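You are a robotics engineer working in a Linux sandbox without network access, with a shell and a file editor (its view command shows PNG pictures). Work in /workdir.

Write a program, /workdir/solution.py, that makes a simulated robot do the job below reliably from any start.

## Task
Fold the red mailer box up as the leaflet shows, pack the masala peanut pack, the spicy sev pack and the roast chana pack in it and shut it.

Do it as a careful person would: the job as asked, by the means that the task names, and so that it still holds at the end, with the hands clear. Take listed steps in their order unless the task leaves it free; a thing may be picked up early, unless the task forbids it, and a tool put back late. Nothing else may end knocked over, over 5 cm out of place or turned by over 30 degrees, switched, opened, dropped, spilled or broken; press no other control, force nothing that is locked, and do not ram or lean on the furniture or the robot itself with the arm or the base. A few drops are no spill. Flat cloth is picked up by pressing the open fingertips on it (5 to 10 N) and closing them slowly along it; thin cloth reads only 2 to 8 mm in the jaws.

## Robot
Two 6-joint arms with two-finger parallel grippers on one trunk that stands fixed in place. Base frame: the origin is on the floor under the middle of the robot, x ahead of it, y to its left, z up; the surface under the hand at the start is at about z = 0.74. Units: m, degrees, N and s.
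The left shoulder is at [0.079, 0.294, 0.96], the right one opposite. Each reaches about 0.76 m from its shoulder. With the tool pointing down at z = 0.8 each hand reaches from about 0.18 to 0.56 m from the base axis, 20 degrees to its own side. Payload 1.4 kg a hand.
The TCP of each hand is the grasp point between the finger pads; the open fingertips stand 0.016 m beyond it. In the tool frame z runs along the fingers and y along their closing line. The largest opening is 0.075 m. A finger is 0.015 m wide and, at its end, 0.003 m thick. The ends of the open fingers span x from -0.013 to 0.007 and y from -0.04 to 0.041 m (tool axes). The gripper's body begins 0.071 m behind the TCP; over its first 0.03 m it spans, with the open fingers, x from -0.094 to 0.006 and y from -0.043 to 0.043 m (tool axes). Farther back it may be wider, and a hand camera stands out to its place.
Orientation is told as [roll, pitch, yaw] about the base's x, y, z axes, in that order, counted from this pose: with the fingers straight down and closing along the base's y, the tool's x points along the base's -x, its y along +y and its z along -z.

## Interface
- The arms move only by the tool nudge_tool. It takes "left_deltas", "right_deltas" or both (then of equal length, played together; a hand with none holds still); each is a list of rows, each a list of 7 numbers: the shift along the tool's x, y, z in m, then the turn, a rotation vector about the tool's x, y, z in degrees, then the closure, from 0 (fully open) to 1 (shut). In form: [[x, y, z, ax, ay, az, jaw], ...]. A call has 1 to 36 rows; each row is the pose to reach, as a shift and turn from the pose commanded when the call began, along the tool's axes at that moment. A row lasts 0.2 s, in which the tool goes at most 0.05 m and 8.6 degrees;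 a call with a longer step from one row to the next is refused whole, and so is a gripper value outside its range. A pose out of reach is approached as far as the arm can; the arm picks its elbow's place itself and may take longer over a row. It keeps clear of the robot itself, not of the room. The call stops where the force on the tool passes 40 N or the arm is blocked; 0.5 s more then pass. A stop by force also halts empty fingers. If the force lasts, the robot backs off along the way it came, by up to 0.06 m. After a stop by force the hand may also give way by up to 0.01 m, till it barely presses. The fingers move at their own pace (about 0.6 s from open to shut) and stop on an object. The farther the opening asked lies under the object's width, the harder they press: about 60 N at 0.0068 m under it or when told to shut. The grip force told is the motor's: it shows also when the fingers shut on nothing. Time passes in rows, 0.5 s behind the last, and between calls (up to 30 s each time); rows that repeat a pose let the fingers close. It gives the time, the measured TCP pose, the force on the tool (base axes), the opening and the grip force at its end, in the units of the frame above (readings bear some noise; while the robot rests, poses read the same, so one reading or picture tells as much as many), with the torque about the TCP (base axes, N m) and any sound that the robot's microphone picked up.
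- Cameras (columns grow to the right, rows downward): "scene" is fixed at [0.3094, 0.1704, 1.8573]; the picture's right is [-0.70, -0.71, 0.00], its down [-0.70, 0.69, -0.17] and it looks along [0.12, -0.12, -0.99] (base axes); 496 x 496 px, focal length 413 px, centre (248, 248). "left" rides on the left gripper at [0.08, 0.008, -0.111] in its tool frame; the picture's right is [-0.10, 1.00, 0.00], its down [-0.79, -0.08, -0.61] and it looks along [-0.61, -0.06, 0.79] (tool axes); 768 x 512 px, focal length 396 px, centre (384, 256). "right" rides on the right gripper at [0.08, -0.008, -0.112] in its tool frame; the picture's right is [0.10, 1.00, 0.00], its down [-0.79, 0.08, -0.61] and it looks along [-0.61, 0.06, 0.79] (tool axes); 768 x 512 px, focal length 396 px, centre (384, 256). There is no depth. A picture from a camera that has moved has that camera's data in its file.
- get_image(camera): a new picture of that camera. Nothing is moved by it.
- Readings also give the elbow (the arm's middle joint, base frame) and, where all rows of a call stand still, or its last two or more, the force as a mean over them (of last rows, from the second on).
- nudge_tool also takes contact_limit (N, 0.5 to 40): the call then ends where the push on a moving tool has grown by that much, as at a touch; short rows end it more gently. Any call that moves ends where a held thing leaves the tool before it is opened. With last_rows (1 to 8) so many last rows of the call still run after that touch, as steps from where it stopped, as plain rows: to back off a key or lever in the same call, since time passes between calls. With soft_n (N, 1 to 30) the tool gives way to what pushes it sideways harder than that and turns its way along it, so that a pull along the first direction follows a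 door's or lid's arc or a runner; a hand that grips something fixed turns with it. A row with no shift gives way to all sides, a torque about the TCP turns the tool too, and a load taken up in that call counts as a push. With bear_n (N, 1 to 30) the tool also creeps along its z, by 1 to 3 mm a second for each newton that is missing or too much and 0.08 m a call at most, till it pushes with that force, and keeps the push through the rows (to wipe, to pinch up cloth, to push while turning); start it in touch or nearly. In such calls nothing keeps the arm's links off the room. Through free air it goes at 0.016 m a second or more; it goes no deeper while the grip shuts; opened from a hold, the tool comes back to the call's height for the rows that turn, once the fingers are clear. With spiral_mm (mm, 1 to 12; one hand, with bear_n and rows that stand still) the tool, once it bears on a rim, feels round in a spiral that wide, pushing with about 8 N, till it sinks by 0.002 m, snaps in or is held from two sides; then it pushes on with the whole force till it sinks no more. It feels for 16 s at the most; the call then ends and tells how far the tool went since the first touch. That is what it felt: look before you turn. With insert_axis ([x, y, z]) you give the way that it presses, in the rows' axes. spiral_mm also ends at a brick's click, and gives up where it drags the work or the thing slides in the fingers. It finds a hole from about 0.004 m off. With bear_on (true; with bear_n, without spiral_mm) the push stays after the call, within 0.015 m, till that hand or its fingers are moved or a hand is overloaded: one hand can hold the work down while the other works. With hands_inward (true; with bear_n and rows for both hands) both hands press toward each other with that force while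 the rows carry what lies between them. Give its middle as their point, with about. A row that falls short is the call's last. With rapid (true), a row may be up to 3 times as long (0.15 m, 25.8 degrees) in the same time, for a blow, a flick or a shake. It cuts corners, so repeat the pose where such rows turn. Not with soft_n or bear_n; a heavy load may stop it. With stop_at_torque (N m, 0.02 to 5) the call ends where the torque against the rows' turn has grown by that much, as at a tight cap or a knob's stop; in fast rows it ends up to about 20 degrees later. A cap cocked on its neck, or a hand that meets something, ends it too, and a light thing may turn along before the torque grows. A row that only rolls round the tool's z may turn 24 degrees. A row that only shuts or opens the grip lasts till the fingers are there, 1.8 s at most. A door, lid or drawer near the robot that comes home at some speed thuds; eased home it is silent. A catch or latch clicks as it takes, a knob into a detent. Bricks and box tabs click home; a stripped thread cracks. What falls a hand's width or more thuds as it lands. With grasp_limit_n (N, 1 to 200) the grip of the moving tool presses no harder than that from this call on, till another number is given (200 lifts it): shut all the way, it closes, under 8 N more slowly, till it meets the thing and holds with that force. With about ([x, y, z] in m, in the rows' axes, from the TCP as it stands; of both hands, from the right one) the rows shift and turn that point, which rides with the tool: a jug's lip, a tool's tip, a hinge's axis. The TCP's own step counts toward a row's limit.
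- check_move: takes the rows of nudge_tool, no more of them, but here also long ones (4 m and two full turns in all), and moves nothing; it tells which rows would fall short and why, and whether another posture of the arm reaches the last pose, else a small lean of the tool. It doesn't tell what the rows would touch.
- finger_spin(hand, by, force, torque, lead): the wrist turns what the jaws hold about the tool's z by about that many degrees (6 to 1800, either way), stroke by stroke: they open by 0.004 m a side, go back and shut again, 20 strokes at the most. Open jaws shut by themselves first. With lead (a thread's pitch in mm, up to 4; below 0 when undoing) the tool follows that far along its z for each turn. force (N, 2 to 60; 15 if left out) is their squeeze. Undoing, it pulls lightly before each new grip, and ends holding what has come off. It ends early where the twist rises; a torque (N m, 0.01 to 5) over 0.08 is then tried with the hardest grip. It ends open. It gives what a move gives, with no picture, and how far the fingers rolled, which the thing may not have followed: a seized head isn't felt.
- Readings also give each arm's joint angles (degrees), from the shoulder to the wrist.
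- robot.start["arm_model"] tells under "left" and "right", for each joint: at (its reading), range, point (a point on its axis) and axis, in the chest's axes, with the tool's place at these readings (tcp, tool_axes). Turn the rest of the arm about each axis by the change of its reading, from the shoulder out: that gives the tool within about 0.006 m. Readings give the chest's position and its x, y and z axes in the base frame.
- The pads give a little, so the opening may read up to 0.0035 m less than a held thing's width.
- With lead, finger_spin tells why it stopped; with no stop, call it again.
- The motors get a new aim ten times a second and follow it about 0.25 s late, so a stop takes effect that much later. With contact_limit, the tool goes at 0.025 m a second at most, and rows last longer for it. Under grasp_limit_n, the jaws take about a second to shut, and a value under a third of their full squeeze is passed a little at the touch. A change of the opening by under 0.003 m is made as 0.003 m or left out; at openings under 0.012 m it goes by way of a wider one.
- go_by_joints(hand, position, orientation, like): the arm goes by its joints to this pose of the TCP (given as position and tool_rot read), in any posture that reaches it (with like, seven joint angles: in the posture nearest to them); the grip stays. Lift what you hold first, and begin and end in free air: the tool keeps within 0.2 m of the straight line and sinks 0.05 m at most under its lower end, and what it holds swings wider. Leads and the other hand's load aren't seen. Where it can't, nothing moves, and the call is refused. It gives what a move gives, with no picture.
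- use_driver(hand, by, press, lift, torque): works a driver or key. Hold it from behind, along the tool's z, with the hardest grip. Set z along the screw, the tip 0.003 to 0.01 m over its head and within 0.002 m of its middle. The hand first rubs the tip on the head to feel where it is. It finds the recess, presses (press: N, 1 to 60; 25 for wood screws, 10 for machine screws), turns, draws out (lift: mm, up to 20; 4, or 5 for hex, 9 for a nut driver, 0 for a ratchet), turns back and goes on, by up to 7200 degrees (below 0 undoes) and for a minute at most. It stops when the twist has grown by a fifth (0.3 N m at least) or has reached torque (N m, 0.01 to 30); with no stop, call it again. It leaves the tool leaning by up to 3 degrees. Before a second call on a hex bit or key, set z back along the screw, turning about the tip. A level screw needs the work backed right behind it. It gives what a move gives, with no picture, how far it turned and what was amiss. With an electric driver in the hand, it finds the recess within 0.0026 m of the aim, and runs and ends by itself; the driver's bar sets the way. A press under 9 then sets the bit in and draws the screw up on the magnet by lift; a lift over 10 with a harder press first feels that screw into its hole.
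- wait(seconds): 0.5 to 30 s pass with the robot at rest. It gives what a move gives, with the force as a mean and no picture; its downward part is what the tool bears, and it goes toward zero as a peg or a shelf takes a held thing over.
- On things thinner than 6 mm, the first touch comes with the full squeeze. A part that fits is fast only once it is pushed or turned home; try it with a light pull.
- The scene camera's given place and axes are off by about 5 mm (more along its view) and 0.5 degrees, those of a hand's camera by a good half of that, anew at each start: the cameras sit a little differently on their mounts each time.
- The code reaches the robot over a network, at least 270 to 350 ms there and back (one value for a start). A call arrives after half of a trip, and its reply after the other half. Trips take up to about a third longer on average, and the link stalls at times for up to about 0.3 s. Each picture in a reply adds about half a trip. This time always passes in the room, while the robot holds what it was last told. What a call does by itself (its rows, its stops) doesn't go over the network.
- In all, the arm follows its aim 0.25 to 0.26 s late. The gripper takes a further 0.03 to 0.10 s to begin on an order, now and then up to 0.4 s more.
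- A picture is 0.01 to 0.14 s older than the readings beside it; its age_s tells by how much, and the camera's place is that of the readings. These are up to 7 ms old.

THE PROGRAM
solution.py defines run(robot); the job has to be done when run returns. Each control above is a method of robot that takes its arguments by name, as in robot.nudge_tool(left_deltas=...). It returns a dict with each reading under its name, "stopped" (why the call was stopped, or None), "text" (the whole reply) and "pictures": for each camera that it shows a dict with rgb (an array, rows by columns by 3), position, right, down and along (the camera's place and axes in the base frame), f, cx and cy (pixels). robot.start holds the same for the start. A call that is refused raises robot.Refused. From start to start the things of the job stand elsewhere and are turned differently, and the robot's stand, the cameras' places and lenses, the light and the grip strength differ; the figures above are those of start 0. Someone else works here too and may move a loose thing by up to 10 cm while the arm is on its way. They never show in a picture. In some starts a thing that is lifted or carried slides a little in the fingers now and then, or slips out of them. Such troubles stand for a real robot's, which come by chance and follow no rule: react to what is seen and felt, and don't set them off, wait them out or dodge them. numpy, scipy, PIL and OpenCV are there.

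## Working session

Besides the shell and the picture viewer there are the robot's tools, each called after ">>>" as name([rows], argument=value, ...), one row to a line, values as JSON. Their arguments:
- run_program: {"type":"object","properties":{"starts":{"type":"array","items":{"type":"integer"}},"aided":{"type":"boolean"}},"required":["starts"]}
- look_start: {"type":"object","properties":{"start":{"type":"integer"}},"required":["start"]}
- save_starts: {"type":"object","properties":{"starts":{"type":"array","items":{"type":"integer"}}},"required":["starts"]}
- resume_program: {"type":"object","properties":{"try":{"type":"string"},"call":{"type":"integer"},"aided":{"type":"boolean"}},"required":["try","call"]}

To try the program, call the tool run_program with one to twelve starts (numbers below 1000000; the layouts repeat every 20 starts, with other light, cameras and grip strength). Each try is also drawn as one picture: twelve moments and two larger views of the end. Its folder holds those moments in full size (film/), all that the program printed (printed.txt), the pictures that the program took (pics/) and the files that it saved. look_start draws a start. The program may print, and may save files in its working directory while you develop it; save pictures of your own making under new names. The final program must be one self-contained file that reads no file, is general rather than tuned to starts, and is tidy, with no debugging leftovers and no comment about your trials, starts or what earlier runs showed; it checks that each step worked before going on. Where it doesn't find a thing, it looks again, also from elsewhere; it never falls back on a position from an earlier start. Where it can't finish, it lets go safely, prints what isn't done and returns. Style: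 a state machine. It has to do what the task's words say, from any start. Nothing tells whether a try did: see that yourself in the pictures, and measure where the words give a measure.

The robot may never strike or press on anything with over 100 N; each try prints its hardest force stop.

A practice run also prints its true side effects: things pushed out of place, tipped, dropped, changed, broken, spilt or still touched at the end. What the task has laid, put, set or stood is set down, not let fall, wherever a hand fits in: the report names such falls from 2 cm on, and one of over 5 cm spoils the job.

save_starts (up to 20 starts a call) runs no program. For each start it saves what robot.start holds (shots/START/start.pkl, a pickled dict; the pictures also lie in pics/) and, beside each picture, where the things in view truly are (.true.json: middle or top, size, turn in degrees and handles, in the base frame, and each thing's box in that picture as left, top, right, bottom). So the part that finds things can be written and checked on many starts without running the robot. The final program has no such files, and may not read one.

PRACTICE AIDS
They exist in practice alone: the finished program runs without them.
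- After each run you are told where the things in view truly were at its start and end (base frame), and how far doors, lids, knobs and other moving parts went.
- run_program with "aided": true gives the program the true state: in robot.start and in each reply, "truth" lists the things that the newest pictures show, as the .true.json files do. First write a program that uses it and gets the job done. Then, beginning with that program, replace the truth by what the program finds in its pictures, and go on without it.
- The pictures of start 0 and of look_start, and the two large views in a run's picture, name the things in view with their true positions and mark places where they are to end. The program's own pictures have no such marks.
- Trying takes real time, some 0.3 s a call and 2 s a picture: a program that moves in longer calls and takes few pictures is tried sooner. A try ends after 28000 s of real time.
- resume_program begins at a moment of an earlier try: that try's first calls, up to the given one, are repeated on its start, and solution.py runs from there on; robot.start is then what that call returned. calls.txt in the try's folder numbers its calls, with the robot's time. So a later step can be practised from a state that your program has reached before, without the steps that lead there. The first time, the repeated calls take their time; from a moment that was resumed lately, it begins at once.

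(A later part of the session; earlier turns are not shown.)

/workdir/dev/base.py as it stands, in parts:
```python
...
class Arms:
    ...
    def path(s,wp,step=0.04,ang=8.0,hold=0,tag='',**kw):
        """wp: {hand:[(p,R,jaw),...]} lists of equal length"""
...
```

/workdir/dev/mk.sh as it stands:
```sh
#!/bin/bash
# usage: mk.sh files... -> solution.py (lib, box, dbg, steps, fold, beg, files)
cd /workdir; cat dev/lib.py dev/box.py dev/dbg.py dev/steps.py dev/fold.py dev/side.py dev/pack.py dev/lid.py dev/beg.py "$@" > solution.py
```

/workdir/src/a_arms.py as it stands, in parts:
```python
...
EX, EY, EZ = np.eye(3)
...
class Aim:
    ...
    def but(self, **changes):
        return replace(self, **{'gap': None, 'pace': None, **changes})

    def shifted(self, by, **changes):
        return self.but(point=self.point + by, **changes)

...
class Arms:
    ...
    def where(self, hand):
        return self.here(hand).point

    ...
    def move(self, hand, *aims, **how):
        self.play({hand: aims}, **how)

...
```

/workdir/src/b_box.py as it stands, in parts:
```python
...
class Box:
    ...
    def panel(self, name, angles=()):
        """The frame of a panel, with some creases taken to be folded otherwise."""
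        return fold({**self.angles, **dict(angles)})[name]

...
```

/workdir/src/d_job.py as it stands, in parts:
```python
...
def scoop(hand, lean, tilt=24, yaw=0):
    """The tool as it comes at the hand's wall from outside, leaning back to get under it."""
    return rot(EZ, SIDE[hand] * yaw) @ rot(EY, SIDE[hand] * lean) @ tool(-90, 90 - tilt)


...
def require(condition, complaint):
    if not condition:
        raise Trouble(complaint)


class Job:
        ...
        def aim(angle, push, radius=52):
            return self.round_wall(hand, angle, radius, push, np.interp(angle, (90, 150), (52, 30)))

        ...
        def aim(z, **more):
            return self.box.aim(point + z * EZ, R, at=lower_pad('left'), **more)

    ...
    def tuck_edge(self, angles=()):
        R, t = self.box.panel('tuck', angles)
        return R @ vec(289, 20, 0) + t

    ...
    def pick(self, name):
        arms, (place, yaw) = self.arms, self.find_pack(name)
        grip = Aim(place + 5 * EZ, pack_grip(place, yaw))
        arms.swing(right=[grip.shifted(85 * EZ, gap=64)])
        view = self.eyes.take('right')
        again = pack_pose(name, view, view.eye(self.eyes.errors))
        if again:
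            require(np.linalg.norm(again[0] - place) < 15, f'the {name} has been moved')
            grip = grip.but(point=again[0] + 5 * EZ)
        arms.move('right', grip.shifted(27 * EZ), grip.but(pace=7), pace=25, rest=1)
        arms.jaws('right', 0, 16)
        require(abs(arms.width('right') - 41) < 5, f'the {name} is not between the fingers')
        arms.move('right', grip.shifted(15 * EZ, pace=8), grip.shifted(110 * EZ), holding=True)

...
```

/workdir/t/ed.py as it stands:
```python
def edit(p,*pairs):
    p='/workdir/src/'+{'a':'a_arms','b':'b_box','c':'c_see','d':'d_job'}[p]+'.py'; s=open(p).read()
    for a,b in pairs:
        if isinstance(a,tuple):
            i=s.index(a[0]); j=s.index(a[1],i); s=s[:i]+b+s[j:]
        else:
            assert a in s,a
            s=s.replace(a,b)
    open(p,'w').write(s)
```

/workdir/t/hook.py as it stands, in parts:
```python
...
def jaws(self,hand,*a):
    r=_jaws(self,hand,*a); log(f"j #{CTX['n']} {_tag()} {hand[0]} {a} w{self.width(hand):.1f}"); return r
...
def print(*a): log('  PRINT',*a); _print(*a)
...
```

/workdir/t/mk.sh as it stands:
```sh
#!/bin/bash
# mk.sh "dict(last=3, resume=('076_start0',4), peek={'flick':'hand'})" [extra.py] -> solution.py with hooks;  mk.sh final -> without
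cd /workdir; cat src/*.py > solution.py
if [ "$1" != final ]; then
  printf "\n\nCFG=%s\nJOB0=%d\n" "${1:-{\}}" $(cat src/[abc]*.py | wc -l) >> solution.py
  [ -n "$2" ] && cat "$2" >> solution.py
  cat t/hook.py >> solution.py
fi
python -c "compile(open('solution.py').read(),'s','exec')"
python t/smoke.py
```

```bash
cd /workdir; sed -n 401,655p src/d_job.py; echo ......; sed -n 798,940p src/d_job.py
```

```text
        def leaning(lean, force):
            return upright.but(R=box.R @ scoop('right', lean, 22), push=-force * EZ)

        arms.swing(left=[self.round_wall('left', min(angle, 40), 275, gap=OPEN)])
        self.hover('right', box.aim((-100, 20, 150), scoop('right', 20, 22), gap=0),
                   box.aim((-18, 0, 95), scoop('right', 4, 22)))
        self.press(22, right=box.aim((-18, 0, CARD), scoop('right', 0, 22)))
        upright = arms.aim['right']
        eyes.expect({'front': 66, 'left front ear': -15, 'right front ear': -15}, 10)
        arms.move('right', leaning(32, 22))
        eyes.look('scene', 'left')
        eyes.expect({'back': 85, 'lid': -35, 'left back ear': -38, 'right back ear': -38})
        eyes.expect({'front': 70, 'left front ear': -16, 'right front ear': -16}, 10)
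        if angle < 50:
            slope = max(15, angle + 0.6 * box.angles['lid'])
            arms.move('left', *[self.round_wall('left', slope - 10, radius, 0, 55, OPEN) for radius in (245, 172)])
            self.raise_lid(slope, 110, (172, 184))
            arms.move('left', *[self.round_wall('left', *at, gap=OPEN) for at in ((85, 190), (55, 200), (42, 245))])
        arms.move('left', *[self.round_wall('left', *at, lean=57) for at in ((38, 245), (30, 130), (42, 58))])
        self.overfold('left', 50, 6.5, (14, 19, 23, 26, 29, 32, 34), 163, 59)
        arms.move('right', leaning(32, 15), leaning(40, 15), pace=15, rest=2)
        arms.move('right', leaning(0, 12), bend=5)
        self.lift('right', by=100)
        arms.swing(left=[box.aim((260, 20, 130), scoop('left', 45))])

    # ---- ears and side walls

    def hold_front(self, angle):
        """Pinch the front wall with the right hand, set it to an angle and lean on it."""
        def aim(height, **more):
            wall = rot(EY, angle - 90)
            return self.box.aim(vec(-HALF_X, -55, CARD / 2) + wall @ (height * EZ), wall @ tool(90, 56), **more)

        self.hover('right', aim(120, gap=52))
        self.arms.move('right', aim(80), aim(32), pace=20)
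        self.pinch('right', 30)
        self.lean('right', 15)
        self.eyes.expect({'front': angle}, min(4, self.eyes.doubt['front'] + 1))

    def fold_ear(self, hand, wall):
        """Fold an ear so far in that it springs back to lie along the side."""
        s, end, name = SIDE[hand], 1 if wall == 'back' else -1, f'{hand} {wall} ear'

        def aim(angle, push=0, radius=40, up=0):
            along, normal = vec(-end * sind(angle), s * cosd(angle), 0), vec(-end * cosd(angle), -s * sind(angle), 0)
            if wall == 'back':
                R = tool(-s * np.interp(angle, (-45, 20, 155), (82, 80, 72)), np.interp(angle, (20, 155), (34, 44)),
                         s * np.interp(angle, (10, 120), (-75, 0)))
            else:
                R = tool(-s * np.interp(angle, (-45, 60, 155), (74, 92, 105)), 42)
            return self.box.aim(vec(end * HALF_X, s * 89.8, 22 + up) + radius * along - 4 * normal, R,
                                push * normal, gap=0)

        for _ in range(3):
            if self.box.angles[name] > 70:
                return
            first = min(self.box.angles[name], 0) - (40 if wall == 'back' else 28)
            start, outward = aim(first, 0, 50), self.box.R @ (s * EY)
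            self.eyes.expect({name: 85}, 10)
            self.arms.swing(**{hand: [start.shifted(55 * outward + 40 * EZ, gap=0)]})
            self.arms.move(hand, start.shifted(40 * outward + 8 * EZ), start, pace=25)
            self.arms.move(hand, *[aim(angle, 2.2) for angle in np.linspace(first + 25, 156, 13)], pace=18)
            self.arms.move(hand, aim(130), aim(100), aim(75, 0, 45), aim(60, 0, 95, 25), pace=22)
            self.arms.swing(**{hand: [self.box.aim((0, s * 210, 75), tool(-s * 85, 60), gap=OPEN)]})
            self.eyes.look('scene', hand)
        require(self.box.angles[name] > 70, f'the {name} does not stay in')

    def straighten_walls(self):
        """Nudge the back wall and tilt the held front wall upright, or the side won't close over their ears."""
        arms, box = self.arms, self.box

        def aim(x, y, z=36, push=0):
            return box.aim((x, y, z), tool(-82, 34, -75), -push * EX, gap=0)

        arms.swing(left=[aim(40, 190, 70), aim(90, 150, 45)])
        arms.move('left', aim(85, 76), aim(60, 76, push=3), pace=20, rest=1)
        arms.move('left', aim(80, 76), aim(85, 150, 45), aim(40, 190, 70), pace=20)
        arms.move('right', arms.aim['right'].turned(box.world((-HALF_X, 0, CARD / 2)), rot(box.R @ EY, 5)))

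    def roll_side(self, hand):
        """Raise the side, while the other hand holds the box, and roll it over the ears."""
        arms, box, s, holder = self.arms, self.box, SIDE[hand], OTHER[hand]

        def leaning(lean):
            return rot(EX, -s * lean) @ tool(0, 65)

        def under(outer, top, inner, push, lean, gap):
            R, t = box.panel(f'{hand} inner', {f'{hand} outer': outer, f'{hand} top': top, f'{hand} inner': inner})
            return box.aim(R @ vec(0, s * 210, -5) + t, leaning(lean), push * R[:, 2],
                           at=(0, -s * gap / 2, 16), gap=gap)

        def astride(y, z, gap, angle, push):
            return box.aim((8, s * y, z), leaning(0), push * vec(0, -s * cosd(angle), -sind(angle)),
                           at=(0, -s * gap / 2, 16), gap=gap)

        level = arms.here(holder)
        held = level.but(push=-15 * EZ)
        arms.swing(**{hand: [box.aim((20, s * 275, 70), leaning(52), gap=0)]})
        arms.move(holder, level, level.turned(box.world((0, -s * HALF_Y, 0)), rot(box.R @ EX, s * 13)), pace=15)
        arms.move(hand, box.aim((0, s * 255, 38), leaning(52)), box.aim((0, s * 205, 32), leaning(52)), pace=20)
        arms.move(holder, level, held, pace=15)
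        arms.move(hand, *[under(a, 8, 8, 1.6, np.interp(a, (30, 90), (52, 15)), np.interp(a, (55, 90), (0, OPEN)))
                          for a in np.linspace(25, 90, 6)], pace=20)
        arms.move(hand, *[under(90, top, 13, 2.5, lean, OPEN) for top, lean in ((25, 8), (45, 3), (65, 0))], pace=15)
        arms.move(hand, astride(43, 68, 75, 90, 2.5), astride(44, 52, 72, 110, 2.5), pace=8)
        arms.move(hand, *[astride(*row) for row in (
            (46, 46, 56, 117, 2.5), (51, 36, 47, 130, 2.5), (55, 28, 42, 141, 2.5), (60, 19, 37, 151, 2),
            (66, 11, 31, 159, 2))], pace=4, rest=1)
        arms.move(hand, astride(76, 10, 18, 170, 2), astride(85, 10, 9.6, 180, 0).but(gap=0), pace=4, rest=2)
        arms.move(hand, self.at_side(hand, 12))
        thickness = arms.width(hand)
        arms.jaws(hand, thickness + 14)
        require(6 < thickness < 11, f'the {hand} side does not close')

    def seat_tabs(self, hand):
        """Pinch the side lightly, which brings its tabs over their slots, and slide down it till they click."""
        for squeeze in (5, 3, 7, 5):
            if self.is_locked(hand):
                break
            self.arms.move(hand, self.at_side(hand, 32, gap=18), pace=20)
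            self.pinch(hand, squeeze)
            for force in (8, 14, 20):
                if not self.is_locked(hand):
                    self.lean(hand, force, 8)
            self.lean(hand, 0, 15)
            self.arms.jaws(hand, 18)
        self.arms.jaws(hand, 30 if self.is_locked(hand) else 55)
        self.arms.move(hand, self.at_side(hand, 30), self.at_side(hand, 110))

    def close_side(self, hand):
        """Fold the ears in, roll the side over them and seat it."""
        if hand == 'left':
            self.hold_front(82)
        else:
            self.carry_by_side(SIDE_POSE['right'])
            self.lean('left', 15)
        self.fold_ear(hand, 'back')
        self.fold_ear(hand, 'front')
        if hand == 'left':
            self.straighten_walls()
        self.eyes.expect(closed_side(hand))
        self.eyes.expect({'front': 88, 'back': 88}, 1.5)
        self.roll_side(hand)
        self.eyes.know(closed_side(hand), 0.5)
        self.seat_tabs(hand)
        self.let_go(OTHER[hand])

    def touch_top(self, hand, aim, places):
        """Feel for the top of the hand's side, and stay on the first place that bears the fingertips."""
        for y in places:
            self.arms.move(hand, aim(y, 80), aim(y, 56).but(push=-EZ, pace=5), pace=20, rest=1)
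            if self.box.local(self.arms.where(hand))[2] > 62:
                return y
            self.arms.move(hand, aim(y, 80), pace=20)
        raise Trouble(f'the top of the {hand} side is not to be felt')

    def over_side(self, hand, aim):
        self.hover(hand, aim(100, 150).shifted(self.box.R @ vec(-30, 0, 0)), aim(90, 105))

    def press_side(self, hand):
        """Press on top of the side, so that its tabs go all the way home."""
        def aim(y, z):
            return self.box.aim((8, SIDE[hand] * y, z), tool(0, 72), gap=5)

        if not self.is_locked(hand):
            self.straddle(hand, 30)
            self.seat_tabs(hand)
        self.over_side(hand, aim)
        self.touch_top(hand, aim, (87, 82, 92, 77))
        for force in (8, 15):
            self.lean(hand, force)
        self.lift(hand)
        if self.is_locked(hand):
            self.pressed.add(hand)
            self.eyes.fix(closed_side(hand) | (UPRIGHT if hand == 'right' else {}))

    # ---- the flaps of the lid

    def on_lid(self, panel, angles, point, R, push=(0, 0, 0), **more):
        """An aim in a panel's flat coordinates, with the tool turned as if the panel stood upright."""
        frame, shift = self.box.panel(panel, angles)
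        return self.box.aim(frame @ vec(*point) + shift, frame @ rot(EY, 90) @ R, frame @ vec(*push), **more)

    def wring(self, hand, aim, first, most, rest):
        """Pinch a flap, turn it over its crease and let it come back to where it rests."""
        arms = self.arms
        arms.swing(**{hand: [aim(first, 70).but(gap=52)]})
        arms.move(hand, aim(first), pace=30)
        self.pinch(hand, 30)
        arms.move(hand, *map(aim, np.r_[np.linspace(first, most, 15)[1:], np.linspace(most, rest, 7)[1:]]))
        arms.jaws(hand, 22)
        arms.move(hand, aim(rest, 52), pace=30)

    def fold_wing(self, hand):
        """Fold a wing so far onto the lid that it springs back to square."""
        arms, s, name, R = self.arms, SIDE[hand], f'{hand} wing', tool(-SIDE[hand] * 88, 13)

        def held(angle, out=0):
            return self.on_lid(name, {name: angle}, (184, s * (110 + out), CARD / 2), tool(-s * 90, 18))

        def astride(angle, gap, push=0, radius=39):
            along, normal = vec(0, s * cosd(angle), sind(angle)), vec(0, -s * sind(angle), cosd(angle))
            return self.on_lid('lid', {}, vec(184, s * 81.6, CARD / 2) + radius * along - CARD / 2 * normal, R,
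                               push * normal, at=(0, -np.sign(R[0, 1]) * gap / 2, 16), gap=gap)

        self.eyes.expect({name: 90}, 10)
        self.eyes.expect({'lid': self.box.angles['lid']}, 8)
        if self.box.angles[name] < 30:
            self.wring(hand, held, self.box.angles[name], 95, 50)
            arms.move(hand, astride(20, 50, 0, 85), pace=25)
        else:
            arms.swing(**{hand: [astride(20, 50, 0, 85)]})
        arms.move(hand, astride(25, 50, 0, 55), pace=25)
        arms.move(hand, *[astride(*row) for row in (
            (45, 60, 0), (60, 62, 0.5), (75, 62, 1), (90, 58, 2), (105, 52, 2.5), (120, 44, 2), (135, 36, 1.5),
            (150, 26, 1), (168, 14, 0))], pace=12, rest=2)
        deeper = self.on_lid('lid', {}, (184, s * 40, CARD), R, gap=12.7 - 2 * self.squeezes[hand])
        arms.move(hand, astride(150, 30), deeper.but(gap=30), deeper, pace=12, rest=2)
        self.squeezes[hand] += 1
        arms.move(hand, astride(150, 35), astride(120, 60), astride(90, 70), astride(70, 70, 0, 50),
                  astride(35, 70, 0, 88), pace=22)

    def fold_right_wing(self):
        self.carry_by_side(FLAP_POSE['right'])
        self.lean('left', 12)
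        self.fold_wing('right')
        self.park('right')
        self.carry('left', FLAP_POSE['left'])
        self.let_go('left')

    def fold_left_wing(self):
        self.hold_front(90)
        self.fold_wing('left')
        self.let_go('right')

    def fold_tuck(self):
        lid = self.box.angles['lid']

        def held(angle, out=0):
            return self.on_lid('tuck', {'tuck': angle, 'lid': np.interp(angle, (0, 70), (lid, -28))},
                               (254 + out * sind(25), 54 + out * cosd(25), CARD / 2), tool(-90, 25))

        self.hold_front(90)
        self.eyes.expect({'tuck': 52})
        self.eyes.expect({'lid': lid}, 8)
        self.wring('left', held, self.box.angles['tuck'], 105, 54)
        self.let_go('right')

    def press_tuck(self):
        """Crease the tuck flap further, yet only so far that it will spring against the front wall and hold the lid.

        The flat side of the fingers presses on its edge, straight towards the lid's crease, so the lid stays put.
        """
        arms, box = self.arms, self.box
......
    def follow(self, hand, aims):
        """Go through the aims one by one, and make up for how far the hand is pushed off them."""
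        extra = np.zeros(3)
        for aim in aims:
            for _ in range(3):
                self.arms.move(hand, aim.shifted(extra, gap=aim.gap), pace=12)
                lag = aim.point - self.arms.where(hand)
                extra = np.clip(extra + 0.7 * lag, -18, 18)
                if np.linalg.norm(lag) < 5:
                    break
            require(np.linalg.norm(lag) < 16, 'something is in the way of the lid')

    def feel_front(self):
        """Touch the front wall with the fork; return how far beyond its aims the hand gets, across that wall."""
        arms, box, fork = self.arms, self.box, self.fork(59, 114, 36)

        def aim(x, y, z, push=0):
            return fork.but(point=box.world((x, y, z)), push=box.R @ (push * EX), gap=fork.gap)

        self.hover('left', aim(-78, 80, 130))
        arms.move('left', aim(-75, -25, 100), aim(-75, -25, 56), pace=25)
        arms.move('left', aim(-HALF_X, -25, 56, 3), pace=5, rest=1)
        beyond = -HALF_X - CARD / 2 - box.local(arms.where('left'))[0]
        arms.move('left', aim(-75, -25, 56), aim(-75, -25, 100), aim(-78, 80, 130), pace=25)
        require(abs(beyond) < 15, 'the front wall is not where it is seen')
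        return box.R @ EX * beyond

    def lead_tuck_in(self):
        """Swing the lid down in the fork of the fingers, which bends the tuck flap in behind the front wall."""
        box, beyond = self.box, self.feel_front()
        lid, tuck = box.angles['lid'], box.angles['tuck']
        steps = [(lid, tuck, 46, 22), (lid, tuck, 46, 3)]
        steps += [(angle, max(bend, tuck), *more) for angle, bend, *more in CLOSING if angle > lid]
        aims = [self.fork(*step) for step in steps]
        aims = [aim.shifted(-beyond * np.interp(step[0], (-10, 40), (0, 1)), gap=aim.gap)
                for aim, step in zip(aims, steps)]
        self.eyes.expect(SHUT, 12)
        self.arms.swing(left=[aims[0].but(point=box.world((10, 125, 265)), gap=aims[0].gap),
                              aims[0].shifted(box.R @ vec(0, 110, 55)), aims[0].shifted(35 * EZ)])
        self.follow('left', aims)

    def reopen(self):
        """Hook a finger under a lid that has not gone in and bend it back, so that its crease resists again."""
        arms, box, finger = self.arms, self.box, tool(-90, 35)

        def under(angle, out=0):
            point = vec(HALF_X - 130 * cosd(angle), 80, 65 + 130 * sind(angle)) - out * finger[:, 2]
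            return box.aim(point, finger, at=(-3, 0, -22), gap=0)

        first = max(0, 35 - box.angles['lid'])
        self.hold_side()
        self.pressed.discard('tuck')
        self.eyes.expect({'lid': -26, 'tuck': 45, 'left wing': 85, 'right wing': 85}, 12)
        arms.swing(left=[under(first, 120), under(first, 65)])
        arms.move('left', *map(under, np.linspace(first, 147, 11)), pace=15, rest=1)
        arms.move('left', under(120), under(90), under(90, 80), pace=20)
        self.leave_side()

    def shut(self):
        arms, box = self.arms, self.box

        def on_top(lid, push, gap=OPEN):
            R, t = box.panel('lid', {'lid': lid})
            return box.aim(R @ vec(197, -25, -1) + t, rot(EY, -12) @ tool(-90, 55), push * R[:, 2],
                           at=(0, gap / 2, 16), gap=gap)

        self.hold_side()
        if self.is_tuck_in():
            self.eyes.expect(SHUT, 12)
            arms.swing(left=[on_top(70, 0).shifted(60 * EZ, gap=OPEN)])
        else:
            self.lead_tuck_in()
        arms.move('left', on_top(72, 3, 60), on_top(80, 4), on_top(88, 6), pace=8)
        arms.move('left', on_top(90, 12), pace=8, rest=2)
        arms.move('left', on_top(88, 0), on_top(70, 0), on_top(48, 0), pace=8)
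        arms.move('left', on_top(48, 0).shifted(50 * EZ), on_top(48, 0).shifted(box.R @ vec(0, 130, 50)), pace=30)
        self.leave_side()
        arms.swing(**{hand: [gaze(box.origin + 45 * EZ, -SIDE[hand] * 75, 45, 0, 340)] for hand in HANDS})
        self.eyes.look('scene', *HANDS)


# ------------------------------------------------------------------------------- state machine

# A state has the pose that the box is brought to first, what is then done, and the test that it is done.
State = namedtuple('State', 'name pose act is_done')


def side_states(side):
    return (State(f'close the {side} side', SIDE_POSE[side] if side == 'left' else None,
                  lambda job: job.close_side(side), lambda job: job.is_closed(side)),
            State(f'lock the {side} side', SIDE_POSE[side],
                  lambda job: job.press_side(side), lambda job: side in job.pressed))


def pack_state(name):
    return State(f'pack the {name}', FLAP_POSE['left'], lambda job: job.pack(name), lambda job: name in job.packed)


STATES = (
    State('find the blank', None, Job.survey, lambda job: job.found),
    State('prop the lid up', WALL_POSE, Job.prop_lid, lambda job: job.is_folded(back=7) or job.is_folded(front=25)),
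    State('fold the front wall', WALL_POSE, Job.fold_front,
          lambda job: job.is_folded(front=79) or job.is_folded(back=50)),
    State('fold the back wall', WALL_POSE, Job.fold_back,
          lambda job: job.is_folded(back=82 if job.box.pose[2] > 45 else 50)),
    *side_states('left'),
    *side_states('right'),
    State('open the lid again', None, Job.reopen, lambda job: not job.is_ajar()),
    State('fold the right wing', None, Job.fold_right_wing, lambda job: job.is_square('right')),
    State('fold the left wing', FLAP_POSE['left'], Job.fold_left_wing, lambda job: job.is_square('left')),
    State('fold the tuck flap', FLAP_POSE['left'], Job.fold_tuck, lambda job: job.is_folded(tuck=40)),
    State('crease the tuck flap', FLAP_POSE['left'], Job.press_tuck, lambda job: 'tuck' in job.pressed),
    *map(pack_state, TINTS),
    State('shut the lid', FLAP_POSE['left'], Job.shut, Job.is_shut))
BACK_OFF = State('back off', None, Job.back_off, None)
TRIES = 4


def run(robot):
    """Always take up the first state that is not done; after trouble, back off and look first."""
    job, tries, state = Job(robot), Counter(), STATES[0]
    while state and tries[state.name] < TRIES:
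        job.repeats = tries[state.name]
        tries[state.name] += 1
        try:
            job.bring_box(state.pose)
            state.act(job)
            if state is not BACK_OFF:
                job.inspect()
        except Trouble as trouble:
            print(f'Trouble while trying to {state.name}: {trouble}')
            state = BACK_OFF
        else:
            tries[BACK_OFF.name] = 0
            state = next((state for state in STATES if not state.is_done(job)), None)
    left = [state.name for state in STATES if not state.is_done(job)]
    print('Not done: ' + ', '.join(left) if left else 'The box is folded, packed and shut.')
```

```bash
cd /workdir; awk 'length>120 {print FILENAME":"FNR": "length}' src/*.py; grep -h "PRINT Trouble" runs/1[01]*_start*/log.txt runs/09*_start*/log.txt | sed 's/[0-9]\+/N/g' | cut -c1-170 | sort | uniq -c | sort -rn | head -30; python - <<'E'
import ast,re
src=''.join(open(f'/workdir/src/{n}.py').read() for n in ('a_arms','b_box','c_see','d_job'))
t=ast.parse(src)
names=set()
for n in ast.walk(t):
    if isinstance(n,(ast.FunctionDef,ast.ClassDef)): names.add(n.name)
for n in t.body:
    if isinstance(n,ast.Assign):
        for x in ast.walk(n):
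            if isinstance(x,ast.Name) and isinstance(x.ctx,ast.Store): names.add(x.id)
    if isinstance(n,(ast.Import,ast.ImportFrom)):
        for a in n.names: names.add(a.asname or a.name)
print('unused', [n for n in names if len(re.findall(r'\b'+n+r'\b',src))<2])
# unused locals
for f in ast.walk(t):
    if isinstance(f,ast.FunctionDef):
        st={x.id for x in ast.walk(f) if isinstance(x,ast.Name) and isinstance(x.ctx,ast.Store)}|{a.arg for a in f.args.args}
        ld={x.id for x in ast.walk(f) if isinstance(x,ast.Name) and isinstance(x.ctx,ast.Load)}
        u=st-ld-{'_','self'}
        if u: print(f.name,u)
E
```

```text
src/d_job.py:332: 121
     15   PRINT Trouble while trying to shut the lid: the left hand has missed the card
      9   PRINT Trouble while trying to shut the lid: the finger has slid off the right side
      9   PRINT Trouble while trying to prop the lid up: the box has been moved
      8   PRINT Trouble while trying to back off: the box is not to be made out
      3   PRINT Trouble while trying to pack the spicy sev pack: the spicy sev pack is not between the fingers
      3   PRINT Trouble while trying to close the right side: the box is not to be made out
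      2   PRINT Trouble while trying to shut the lid: stopped in row N (right hand): the force on the tool passed its limit at N N (the readings are from after the stop); the com
      2   PRINT Trouble while trying to shut the lid: a move was refused: row N steps farther than a row can; nothing moved
      2   PRINT Trouble while trying to prop the lid up: stopped in row N (right hand): the force on the tool passed its limit at N N (the readings are from after the stop); the 
      2   PRINT Trouble while trying to pack the roast chana pack: the roast chana pack is not between the fingers
      2   PRINT Trouble while trying to lock the left side: the box is not to be made out
      2   PRINT Trouble while trying to fold the back wall: stopped in row N (right hand): the force on the tool passed its limit at N N (the readings are from after the stop); t
      1   PRINT Trouble while trying to shut the lid: the top of the right side is not to be felt
      1   PRINT Trouble while trying to shut the lid: stopped in row N (left hand): the held thing left the tool; the commanded pose is now the measured one
      1   PRINT Trouble while trying to shut the lid: stopped in row N (left hand): the arm was blocked; the commanded pose is now the measured one
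      1   PRINT Trouble while trying to shut the lid: right hand out of reach, approached as far as the arm can: row N (row N: the arm can't take that pose from this posture; sho
      1   PRINT Trouble while trying to pack the roast chana pack: a move was refused: row N steps farther than a row can; nothing moved
      1   PRINT Trouble while trying to open the lid again: the box has been moved
      1   PRINT Trouble while trying to fold the tuck flap: the right hand has missed the card
      1   PRINT Trouble while trying to fold the back wall: stopped in row N (right hand): the arm was blocked; the commanded pose is now the measured one
      1   PRINT Trouble while trying to fold the back wall: stopped in row N (right hand): the arm was blocked (forearm on something outside); the commanded pose is now the measu
      1   PRINT Trouble while trying to close the right side: the right side does not close
      1   PRINT Trouble while trying to close the left side: the left side does not close
      1   PRINT Trouble while trying to back off: stopped in row N (left hand): the force on the tool passed its limit at N N (the readings are from after the stop); the commande
unused ['__post_init__']
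```

```bash
cd /workdir; grep -l -i -E "pack.*(slipped|left the tool)" runs/*/log.txt runs/*/printed.txt 2>/dev/null | head; sed -n 325,336p src/d_job.py
```

```text
runs/083_start1/log.txt
runs/083_start1/printed.txt
        """Lift the tuck flap's edge by friction on one corner of a pad, so far that it stays up a little."""
        arms, box, pad, edge = self.arms, self.box, lower_pad('left'), self.tuck_edge()
        level = self.feel_table(edge * (1, 1, 0) + 14 * EX, scoop('left', 10, 24, 13))
        arms.move('left', box.aim(edge * (1, 1, 0) + level, scoop('left', 10, 24, 13), (-8, 0, -1.5), at=pad), pace=7)
        beside, aims = box.local(arms.where('left')) - edge, []
        for back, lid, tuck, lift in ((3, 5, 3, 1), (5, 11, 6, 1.6), (6, 19, 8, 2.2), (6, 27, 8, 2.5)):
            angles = {'back': back, 'lid': lid, 'tuck': tuck}
            R, push = scoop('left', 10 + 0.3 * (back + lid + tuck), 24, 13), box.panel('tuck', angles)[0] @ (-8, 0, lift)
            aims.append(box.aim(self.tuck_edge(angles) + beside, R, push, at=pad))
        self.eyes.expect({'back': 0}, 1)
        self.eyes.expect({'lid': 6, 'tuck': 0}, 5)
        if beside[0] > -14:
```

```bash
cd /workdir; python - <<'E'
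import sys
sys.path.insert(0,'t')
from ed import edit
edit('d',
("""            R, push = scoop('left', 10 + 0.3 * (back + lid + tuck), 24, 13), box.panel('tuck', angles)[0] @ (-8, 0, lift)
            aims.append(box.aim(self.tuck_edge(angles) + beside, R, push, at=pad))
""","""            R = scoop('left', 10 + 0.3 * (back + lid + tuck), 24, 13)
            push = box.panel('tuck', angles)[0] @ (-8, 0, lift)
            aims.append(box.aim(self.tuck_edge(angles) + beside, R, push, at=pad))
"""),
("""        arms.move('right', grip.shifted(27 * EZ), grip.but(pace=7), pace=25, rest=1)
        arms.jaws('right', 0, 16)
""","""        arms.move('right', grip.shifted(27 * EZ), grip.but(pace=7), pace=25, rest=1)
        require(arms.where('right')[2] < grip.point[2] + 14, f'a finger has not got down beside the {name}')
        arms.jaws('right', 0, 16)
"""))
E
grep -h -E "pick:70[45]" runs/1[01]*_start*/log.txt | grep "^m" | sed -E 's/.*at\[(.*)\] e\[(.*)\].*/\1 | \2/' | awk '{print $3, $NF}' | sort | uniq -c | sort -k2n | tr '\n' ';'
```

```text
      2 9 2;      1 10 2;      2 10 3;      1 11 2;      3 11 3;      2 12 3;      6 12 2;      1 13 2;      3 13 4;      3 14 4;      1 25 18;      1 26 17;      1 26 18;
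```

```bash
cd /workdir; sed -i 's/grip.point\[2\] + 14, f/grip.point[2] + 12, f/' src/d_job.py; t/mk.sh final; cp -r src keep/src_112; cp solution.py keep/final_112.py; wc solution.py; tail -5 solution.py
```

```text
smoke ok
 1809 10802 88541 solution.py
        else:
            tries[BACK_OFF.name] = 0
            state = next((state for state in STATES if not state.is_done(job)), None)
    left = [state.name for state in STATES if not state.is_done(job)]
    print('Not done: ' + ', '.join(left) if left else 'The box is folded, packed and shut.')
```

>>> run_program(starts=[44,45,46,47,48,53,54,55,56,57], aided=false)

```text
start 44: the program ran to its end; ended at 747 s after 378 calls; force stops 0; side effects: none; picture: runs/112_start44/film.png
truly, at the start (base frame, m): red mailer box middle [0.435, 0.221, 0.741], turned -56.0 degrees; masala peanut pack middle [0.404, -0.216, 0.757], turned -70.0 degrees; red mailer box inside top [0.438, 0.223, 0.743], turned -56.0 degrees; spicy sev pack middle [0.474, -0.187, 0.757], turned -67.0 degrees; roast chana pack middle [0.544, -0.157, 0.757], turned -64.0 degrees; red mailer box front wall middle [0.361, 0.171, 0.741], turned to 0.0 degrees (shut 90.0, open 0.0); red mailer box right front ear middle [0.426, 0.077, 0.741], turned to -0.0 degrees (shut 90.0, open 0.0); red mailer box left front ear middle [0.298, 0.267, 0.741], turned to -0.0 degrees (shut 90.0, open 0.0); red mailer box right outer wall middle [0.505, 0.117, 0.741], turned to -0.0 degrees (shut 90.0, open 0.0); red mailer box left outer wall middle [0.364, 0.326, 0.741], turned to -0.0 degrees (shut 90.0, open 0.0); red mailer box right wall top middle [0.525, 0.087, 0.741], turned to 0.0 degrees (shut 90.0, open 0.0);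 red mailer box back wall middle [0.508, 0.271, 0.741], turned to -0.0 degrees (shut 90.0, open 0.0); red mailer box left wall top middle [0.344, 0.355, 0.741], turned to 0.0 degrees (shut 90.0, open 0.0); red mailer box right back ear middle [0.572, 0.175, 0.741], turned to 0.0 degrees (shut 90.0, open 0.0); red mailer box right inner wall middle [0.545, 0.058, 0.741], turned to 0.0 degrees (shut 90.0, open 0.0); red mailer box left back ear middle [0.443, 0.365, 0.741], turned to 0.0 degrees (shut 90.0, open 0.0)
truly, at the end (base frame, m): red mailer box middle [0.422, 0.18, 0.741], turned -78.0 degrees; masala peanut pack middle [0.404, -0.218, 0.757], turned -72.0 degrees; red mailer box inside top [0.426, 0.181, 0.743], turned -78.0 degrees; spicy sev pack middle [0.475, -0.19, 0.757], turned -69.0 degrees; roast chana pack middle [0.546, -0.161, 0.757], turned -66.0 degrees; red mailer box left inner wall middle [0.388, 0.335, 0.79], turned to 60.6 degrees (shut 90.0, open 0.0); red mailer box left lid wing middle [0.5, 0.306, 0.846], turned to 0.9 degrees (shut 90.0, open 0.0); red mailer box left wall top middle [0.388, 0.336, 0.756], turned to 25.3 degrees (shut 90.0, open 0.0); red mailer box left back ear middle [0.437, 0.28, 0.776], turned to 80.3 degrees (shut 90.0, open 0.0); pack tray middle [0.475, -0.191, 0.747], turned -69.0 degrees; red mailer box left outer wall middle [0.395, 0.303, 0.748], turned to 11.4 degrees (shut 90.0, open 0.0); red mailer box left front ear middle [0.368, 0.265, 0.775], turned to 80.2 degrees (shut 90.0, open 0.0); red mailer box lid middle [0.522, 0.202, 0.846], turned to -36.2 degrees (shut 90.0, open 0.0); red mailer box tuck flap middle [0.579, 0.214, 0.906], turned to -1.2 degrees (shut 90.0, open 0.0); red mailer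 box right inner wall middle [0.463, -0.012, 0.744], turned to 1.2 degrees (shut 90.0, open 0.0); red mailer box back wall middle [0.481, 0.193, 0.774], turned to 82.5 degrees (shut 90.0, open 0.0)
truly, parts that move: red mailer box front wall turns from 90 (shut) to 0 (open) degrees: 0 at the start, 0 to 148.9 on the way, 84.5 at the end; red mailer box right front ear turns from 90 (shut) to 0 (open) degrees: -0 at the start, -34 to 0.1 on the way, -15.3 at the end; red mailer box left front ear turns from 90 (shut) to 0 (open) degrees: -0 at the start, -34 to 166 on the way, 80.2 at the end; red mailer box right outer wall turns from 90 (shut) to 0 (open) degrees: -0 at the start, -0 to 7.7 on the way, 0.5 at the end; red mailer box left outer wall turns from 90 (shut) to 0 (open) degrees: -0 at the start, -0.1 to 90.4 on the way, 11.4 at the end; red mailer box right wall top turns from 90 (shut) to 0 (open) degrees: 0 at the start, 0 to 2.1 on the way, 1.2 at the end; red mailer box back wall turns from 90 (shut) to 0 (open) degrees: -0 at the start, -0 to 160.1 on the way, 82.5 at the end; red mailer box left wall top turns from 90 (shut) to 0 (open) degrees: 0 at the start, 0 to 91.1 on the way, 25.3 at the end
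Trouble while trying to lock the left side: the box has been moved
Trouble while trying to close the left side: the left side does not close
Trouble while trying to close the left side: the left side does not close
Trouble while trying to close the left side: the left side does not close
Not done: close the left side, lock the left side, close the right side, lock the right side, fold the right wing, fold the left wing, fold the tuck flap, crease the tuck flap, pack the masala peanut pack, pack the spicy sev pack, pack the roast chana pack, shut the lid

start 45: the program ran to its end; ended at 920 s after 505 calls; force stops 0; side effects: none; picture: runs/112_start45/film.png
truly, at the start (base frame, m): red mailer box middle [0.392, 0.181, 0.741], turned -56.0 degrees; masala peanut pack middle [0.332, -0.187, 0.757], turned -105.0 degrees; red mailer box inside top [0.396, 0.183, 0.743], turned -56.0 degrees; spicy sev pack middle [0.407, -0.203, 0.757], turned -102.0 degrees; roast chana pack middle [0.481, -0.218, 0.757], turned -99.0 degrees; red mailer box front wall middle [0.319, 0.132, 0.741], turned to 0.0 degrees (shut 90.0, open 0.0); red mailer box left front ear middle [0.256, 0.228, 0.741], turned to -0.0 degrees (shut 90.0, open 0.0); red mailer box right front ear middle [0.384, 0.037, 0.741], turned to -0.0 degrees (shut 90.0, open 0.0); red mailer box left outer wall middle [0.322, 0.286, 0.741], turned to -0.0 degrees (shut 90.0, open 0.0); red mailer box right outer wall middle [0.463, 0.076, 0.741], turned to -0.0 degrees (shut 90.0, open 0.0); red mailer box left wall top middle [0.302, 0.315, 0.741], turned to 0.0 degrees (shut 90.0, open 0.0); red mailer box back wall middle [0.467, 0.231, 0.741], turned to -0.0 degrees (shut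 90.0, open 0.0); red mailer box right wall top middle [0.483, 0.047, 0.741], turned to 0.0 degrees (shut 90.0, open 0.0); red mailer box left back ear middle [0.401, 0.325, 0.741], turned to 0.0 degrees (shut 90.0, open 0.0); red mailer box left inner wall middle [0.283, 0.345, 0.741], turned to 0.0 degrees (shut 90.0, open 0.0); red mailer box right back ear middle [0.529, 0.134, 0.741], turned to 0.0 degrees (shut 90.0, open 0.0)
truly, at the end (base frame, m): red mailer box middle [0.405, 0.066, 0.741], turned -66.0 degrees; pack tray middle [0.407, -0.202, 0.747], turned -102.0 degrees; red mailer box right wall top middle [0.442, -0.016, 0.807], turned to 85.6 degrees (shut 90.0, open 0.0); red mailer box right outer wall middle [0.443, -0.019, 0.774], turned to 89.6 degrees (shut 90.0, open 0.0); red mailer box right lid wing middle [0.439, -0.007, 0.78], turned to 91.7 degrees (shut 90.0, open 0.0); red mailer box right inner wall middle [0.44, -0.012, 0.775], turned to 93.8 degrees (shut 90.0, open 0.0); red mailer box front wall middle [0.353, 0.043, 0.774], turned to 89.3 degrees (shut 90.0, open 0.0); red mailer box tuck flap middle [0.356, 0.044, 0.773], turned to 88.4 degrees (shut 90.0, open 0.0); red mailer box left wall top middle [0.368, 0.149, 0.807], turned to 82.3 degrees (shut 90.0, open 0.0); red mailer box lid middle [0.405, 0.067, 0.804], turned to 91.2 degrees (shut 90.0, open 0.0); red mailer box left outer wall middle [0.366, 0.152, 0.774], turned to 89.6 degrees (shut 90.0, open 0.0); red mailer box left inner wall middle [0.369, 0.145, 0.775], turned to 97.0 degrees (shut 90.0, open 0.0); red mailer box left lid wing middle [0.373, 0.14, 0.78], turned to 93.9 degrees (shut 90.0, open 0.0); red mailer box back wall middle [0.456, 0.089, 0.774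], turned to 91.1 degrees (shut 90.0, open 0.0)
truly, parts that move: red mailer box front wall turns from 90 (shut) to 0 (open) degrees: 0 at the start, 0 to 152.7 on the way, 89.3 at the end; red mailer box left front ear turns from 90 (shut) to 0 (open) degrees: -0 at the start, -47.5 to 160.8 on the way, 89.5 at the end; red mailer box right front ear turns from 90 (shut) to 0 (open) degrees: -0 at the start, -47.5 to 163.1 on the way, 89.5 at the end; red mailer box left outer wall turns from 90 (shut) to 0 (open) degrees: -0 at the start, -0 to 90.4 on the way, 89.6 at the end; red mailer box right outer wall turns from 90 (shut) to 0 (open) degrees: -0 at the start, -0 to 90.4 on the way, 89.6 at the end; red mailer box left wall top turns from 90 (shut) to 0 (open) degrees: 0 at the start, -0.1 to 98.1 on the way, 82.3 at the end; red mailer box back wall turns from 90 (shut) to 0 (open) degrees: -0 at the start, -0 to 160.6 on the way, 91.1 at the end; red mailer box right wall top turns from 90 (shut) to 0 (open) degrees: 0 at the start, 0 to 98.6 on the way, 85.6 at the end
Trouble while trying to fold the back wall: stopped in row 6 (right hand): the arm was blocked (forearm on something outside); the commanded pose is now the measured one
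Trouble while trying to pack the spicy sev pack: a finger has not got down beside the spicy sev pack
The box is folded, packed and shut.

start 46: the program ran to its end; ended at 928 s after 497 calls; force stops 0; side effects: none; picture: runs/112_start46/film.png
truly, at the start (base frame, m): red mailer box middle [0.41, 0.153, 0.741], turned -103.0 degrees; masala peanut pack middle [0.377, -0.155, 0.757], turned -93.0 degrees; red mailer box inside top [0.414, 0.152, 0.743], turned -103.0 degrees; spicy sev pack middle [0.453, -0.156, 0.757], turned -90.0 degrees; roast chana pack middle [0.529, -0.156, 0.757], turned -87.0 degrees; red mailer box right front ear middle [0.299, 0.06, 0.741], turned to -0.0 degrees (shut 90.0, open 0.0); red mailer box front wall middle [0.324, 0.172, 0.741], turned to 0.0 degrees (shut 90.0, open 0.0); red mailer box right outer wall middle [0.382, 0.03, 0.741], turned to -0.0 degrees (shut 90.0, open 0.0); red mailer box right wall top middle [0.374, -0.005, 0.741], turned to 0.0 degrees (shut 90.0, open 0.0); red mailer box right inner wall middle [0.367, -0.04, 0.741], turned to 0.0 degrees (shut 90.0, open 0.0); red mailer box left front ear middle [0.35, 0.284, 0.741], turned to -0.0 degrees (shut 90.0, open 0.0); red mailer box right back ear middle [0.47, 0.021, 0.741], turned to 0.0 degrees (shut 90.0, open 0.0); red mailer box back wall middle [0.497, 0.133, 0.741], turned to -0.0 degrees (shut 90.0, open 0.0); red mailer box left outer wall middle [0.438, 0.275, 0.741], turned to -0.0 degrees (shut 90.0, open 0.0); red mailer box left wall top middle [0.446, 0.31, 0.741], turned to 0.0 degrees (shut 90.0, open 0.0); red mailer box left back ear middle [0.521, 0.245, 0.741], turned to 0.0 degrees (shut 90.0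, open 0.0)
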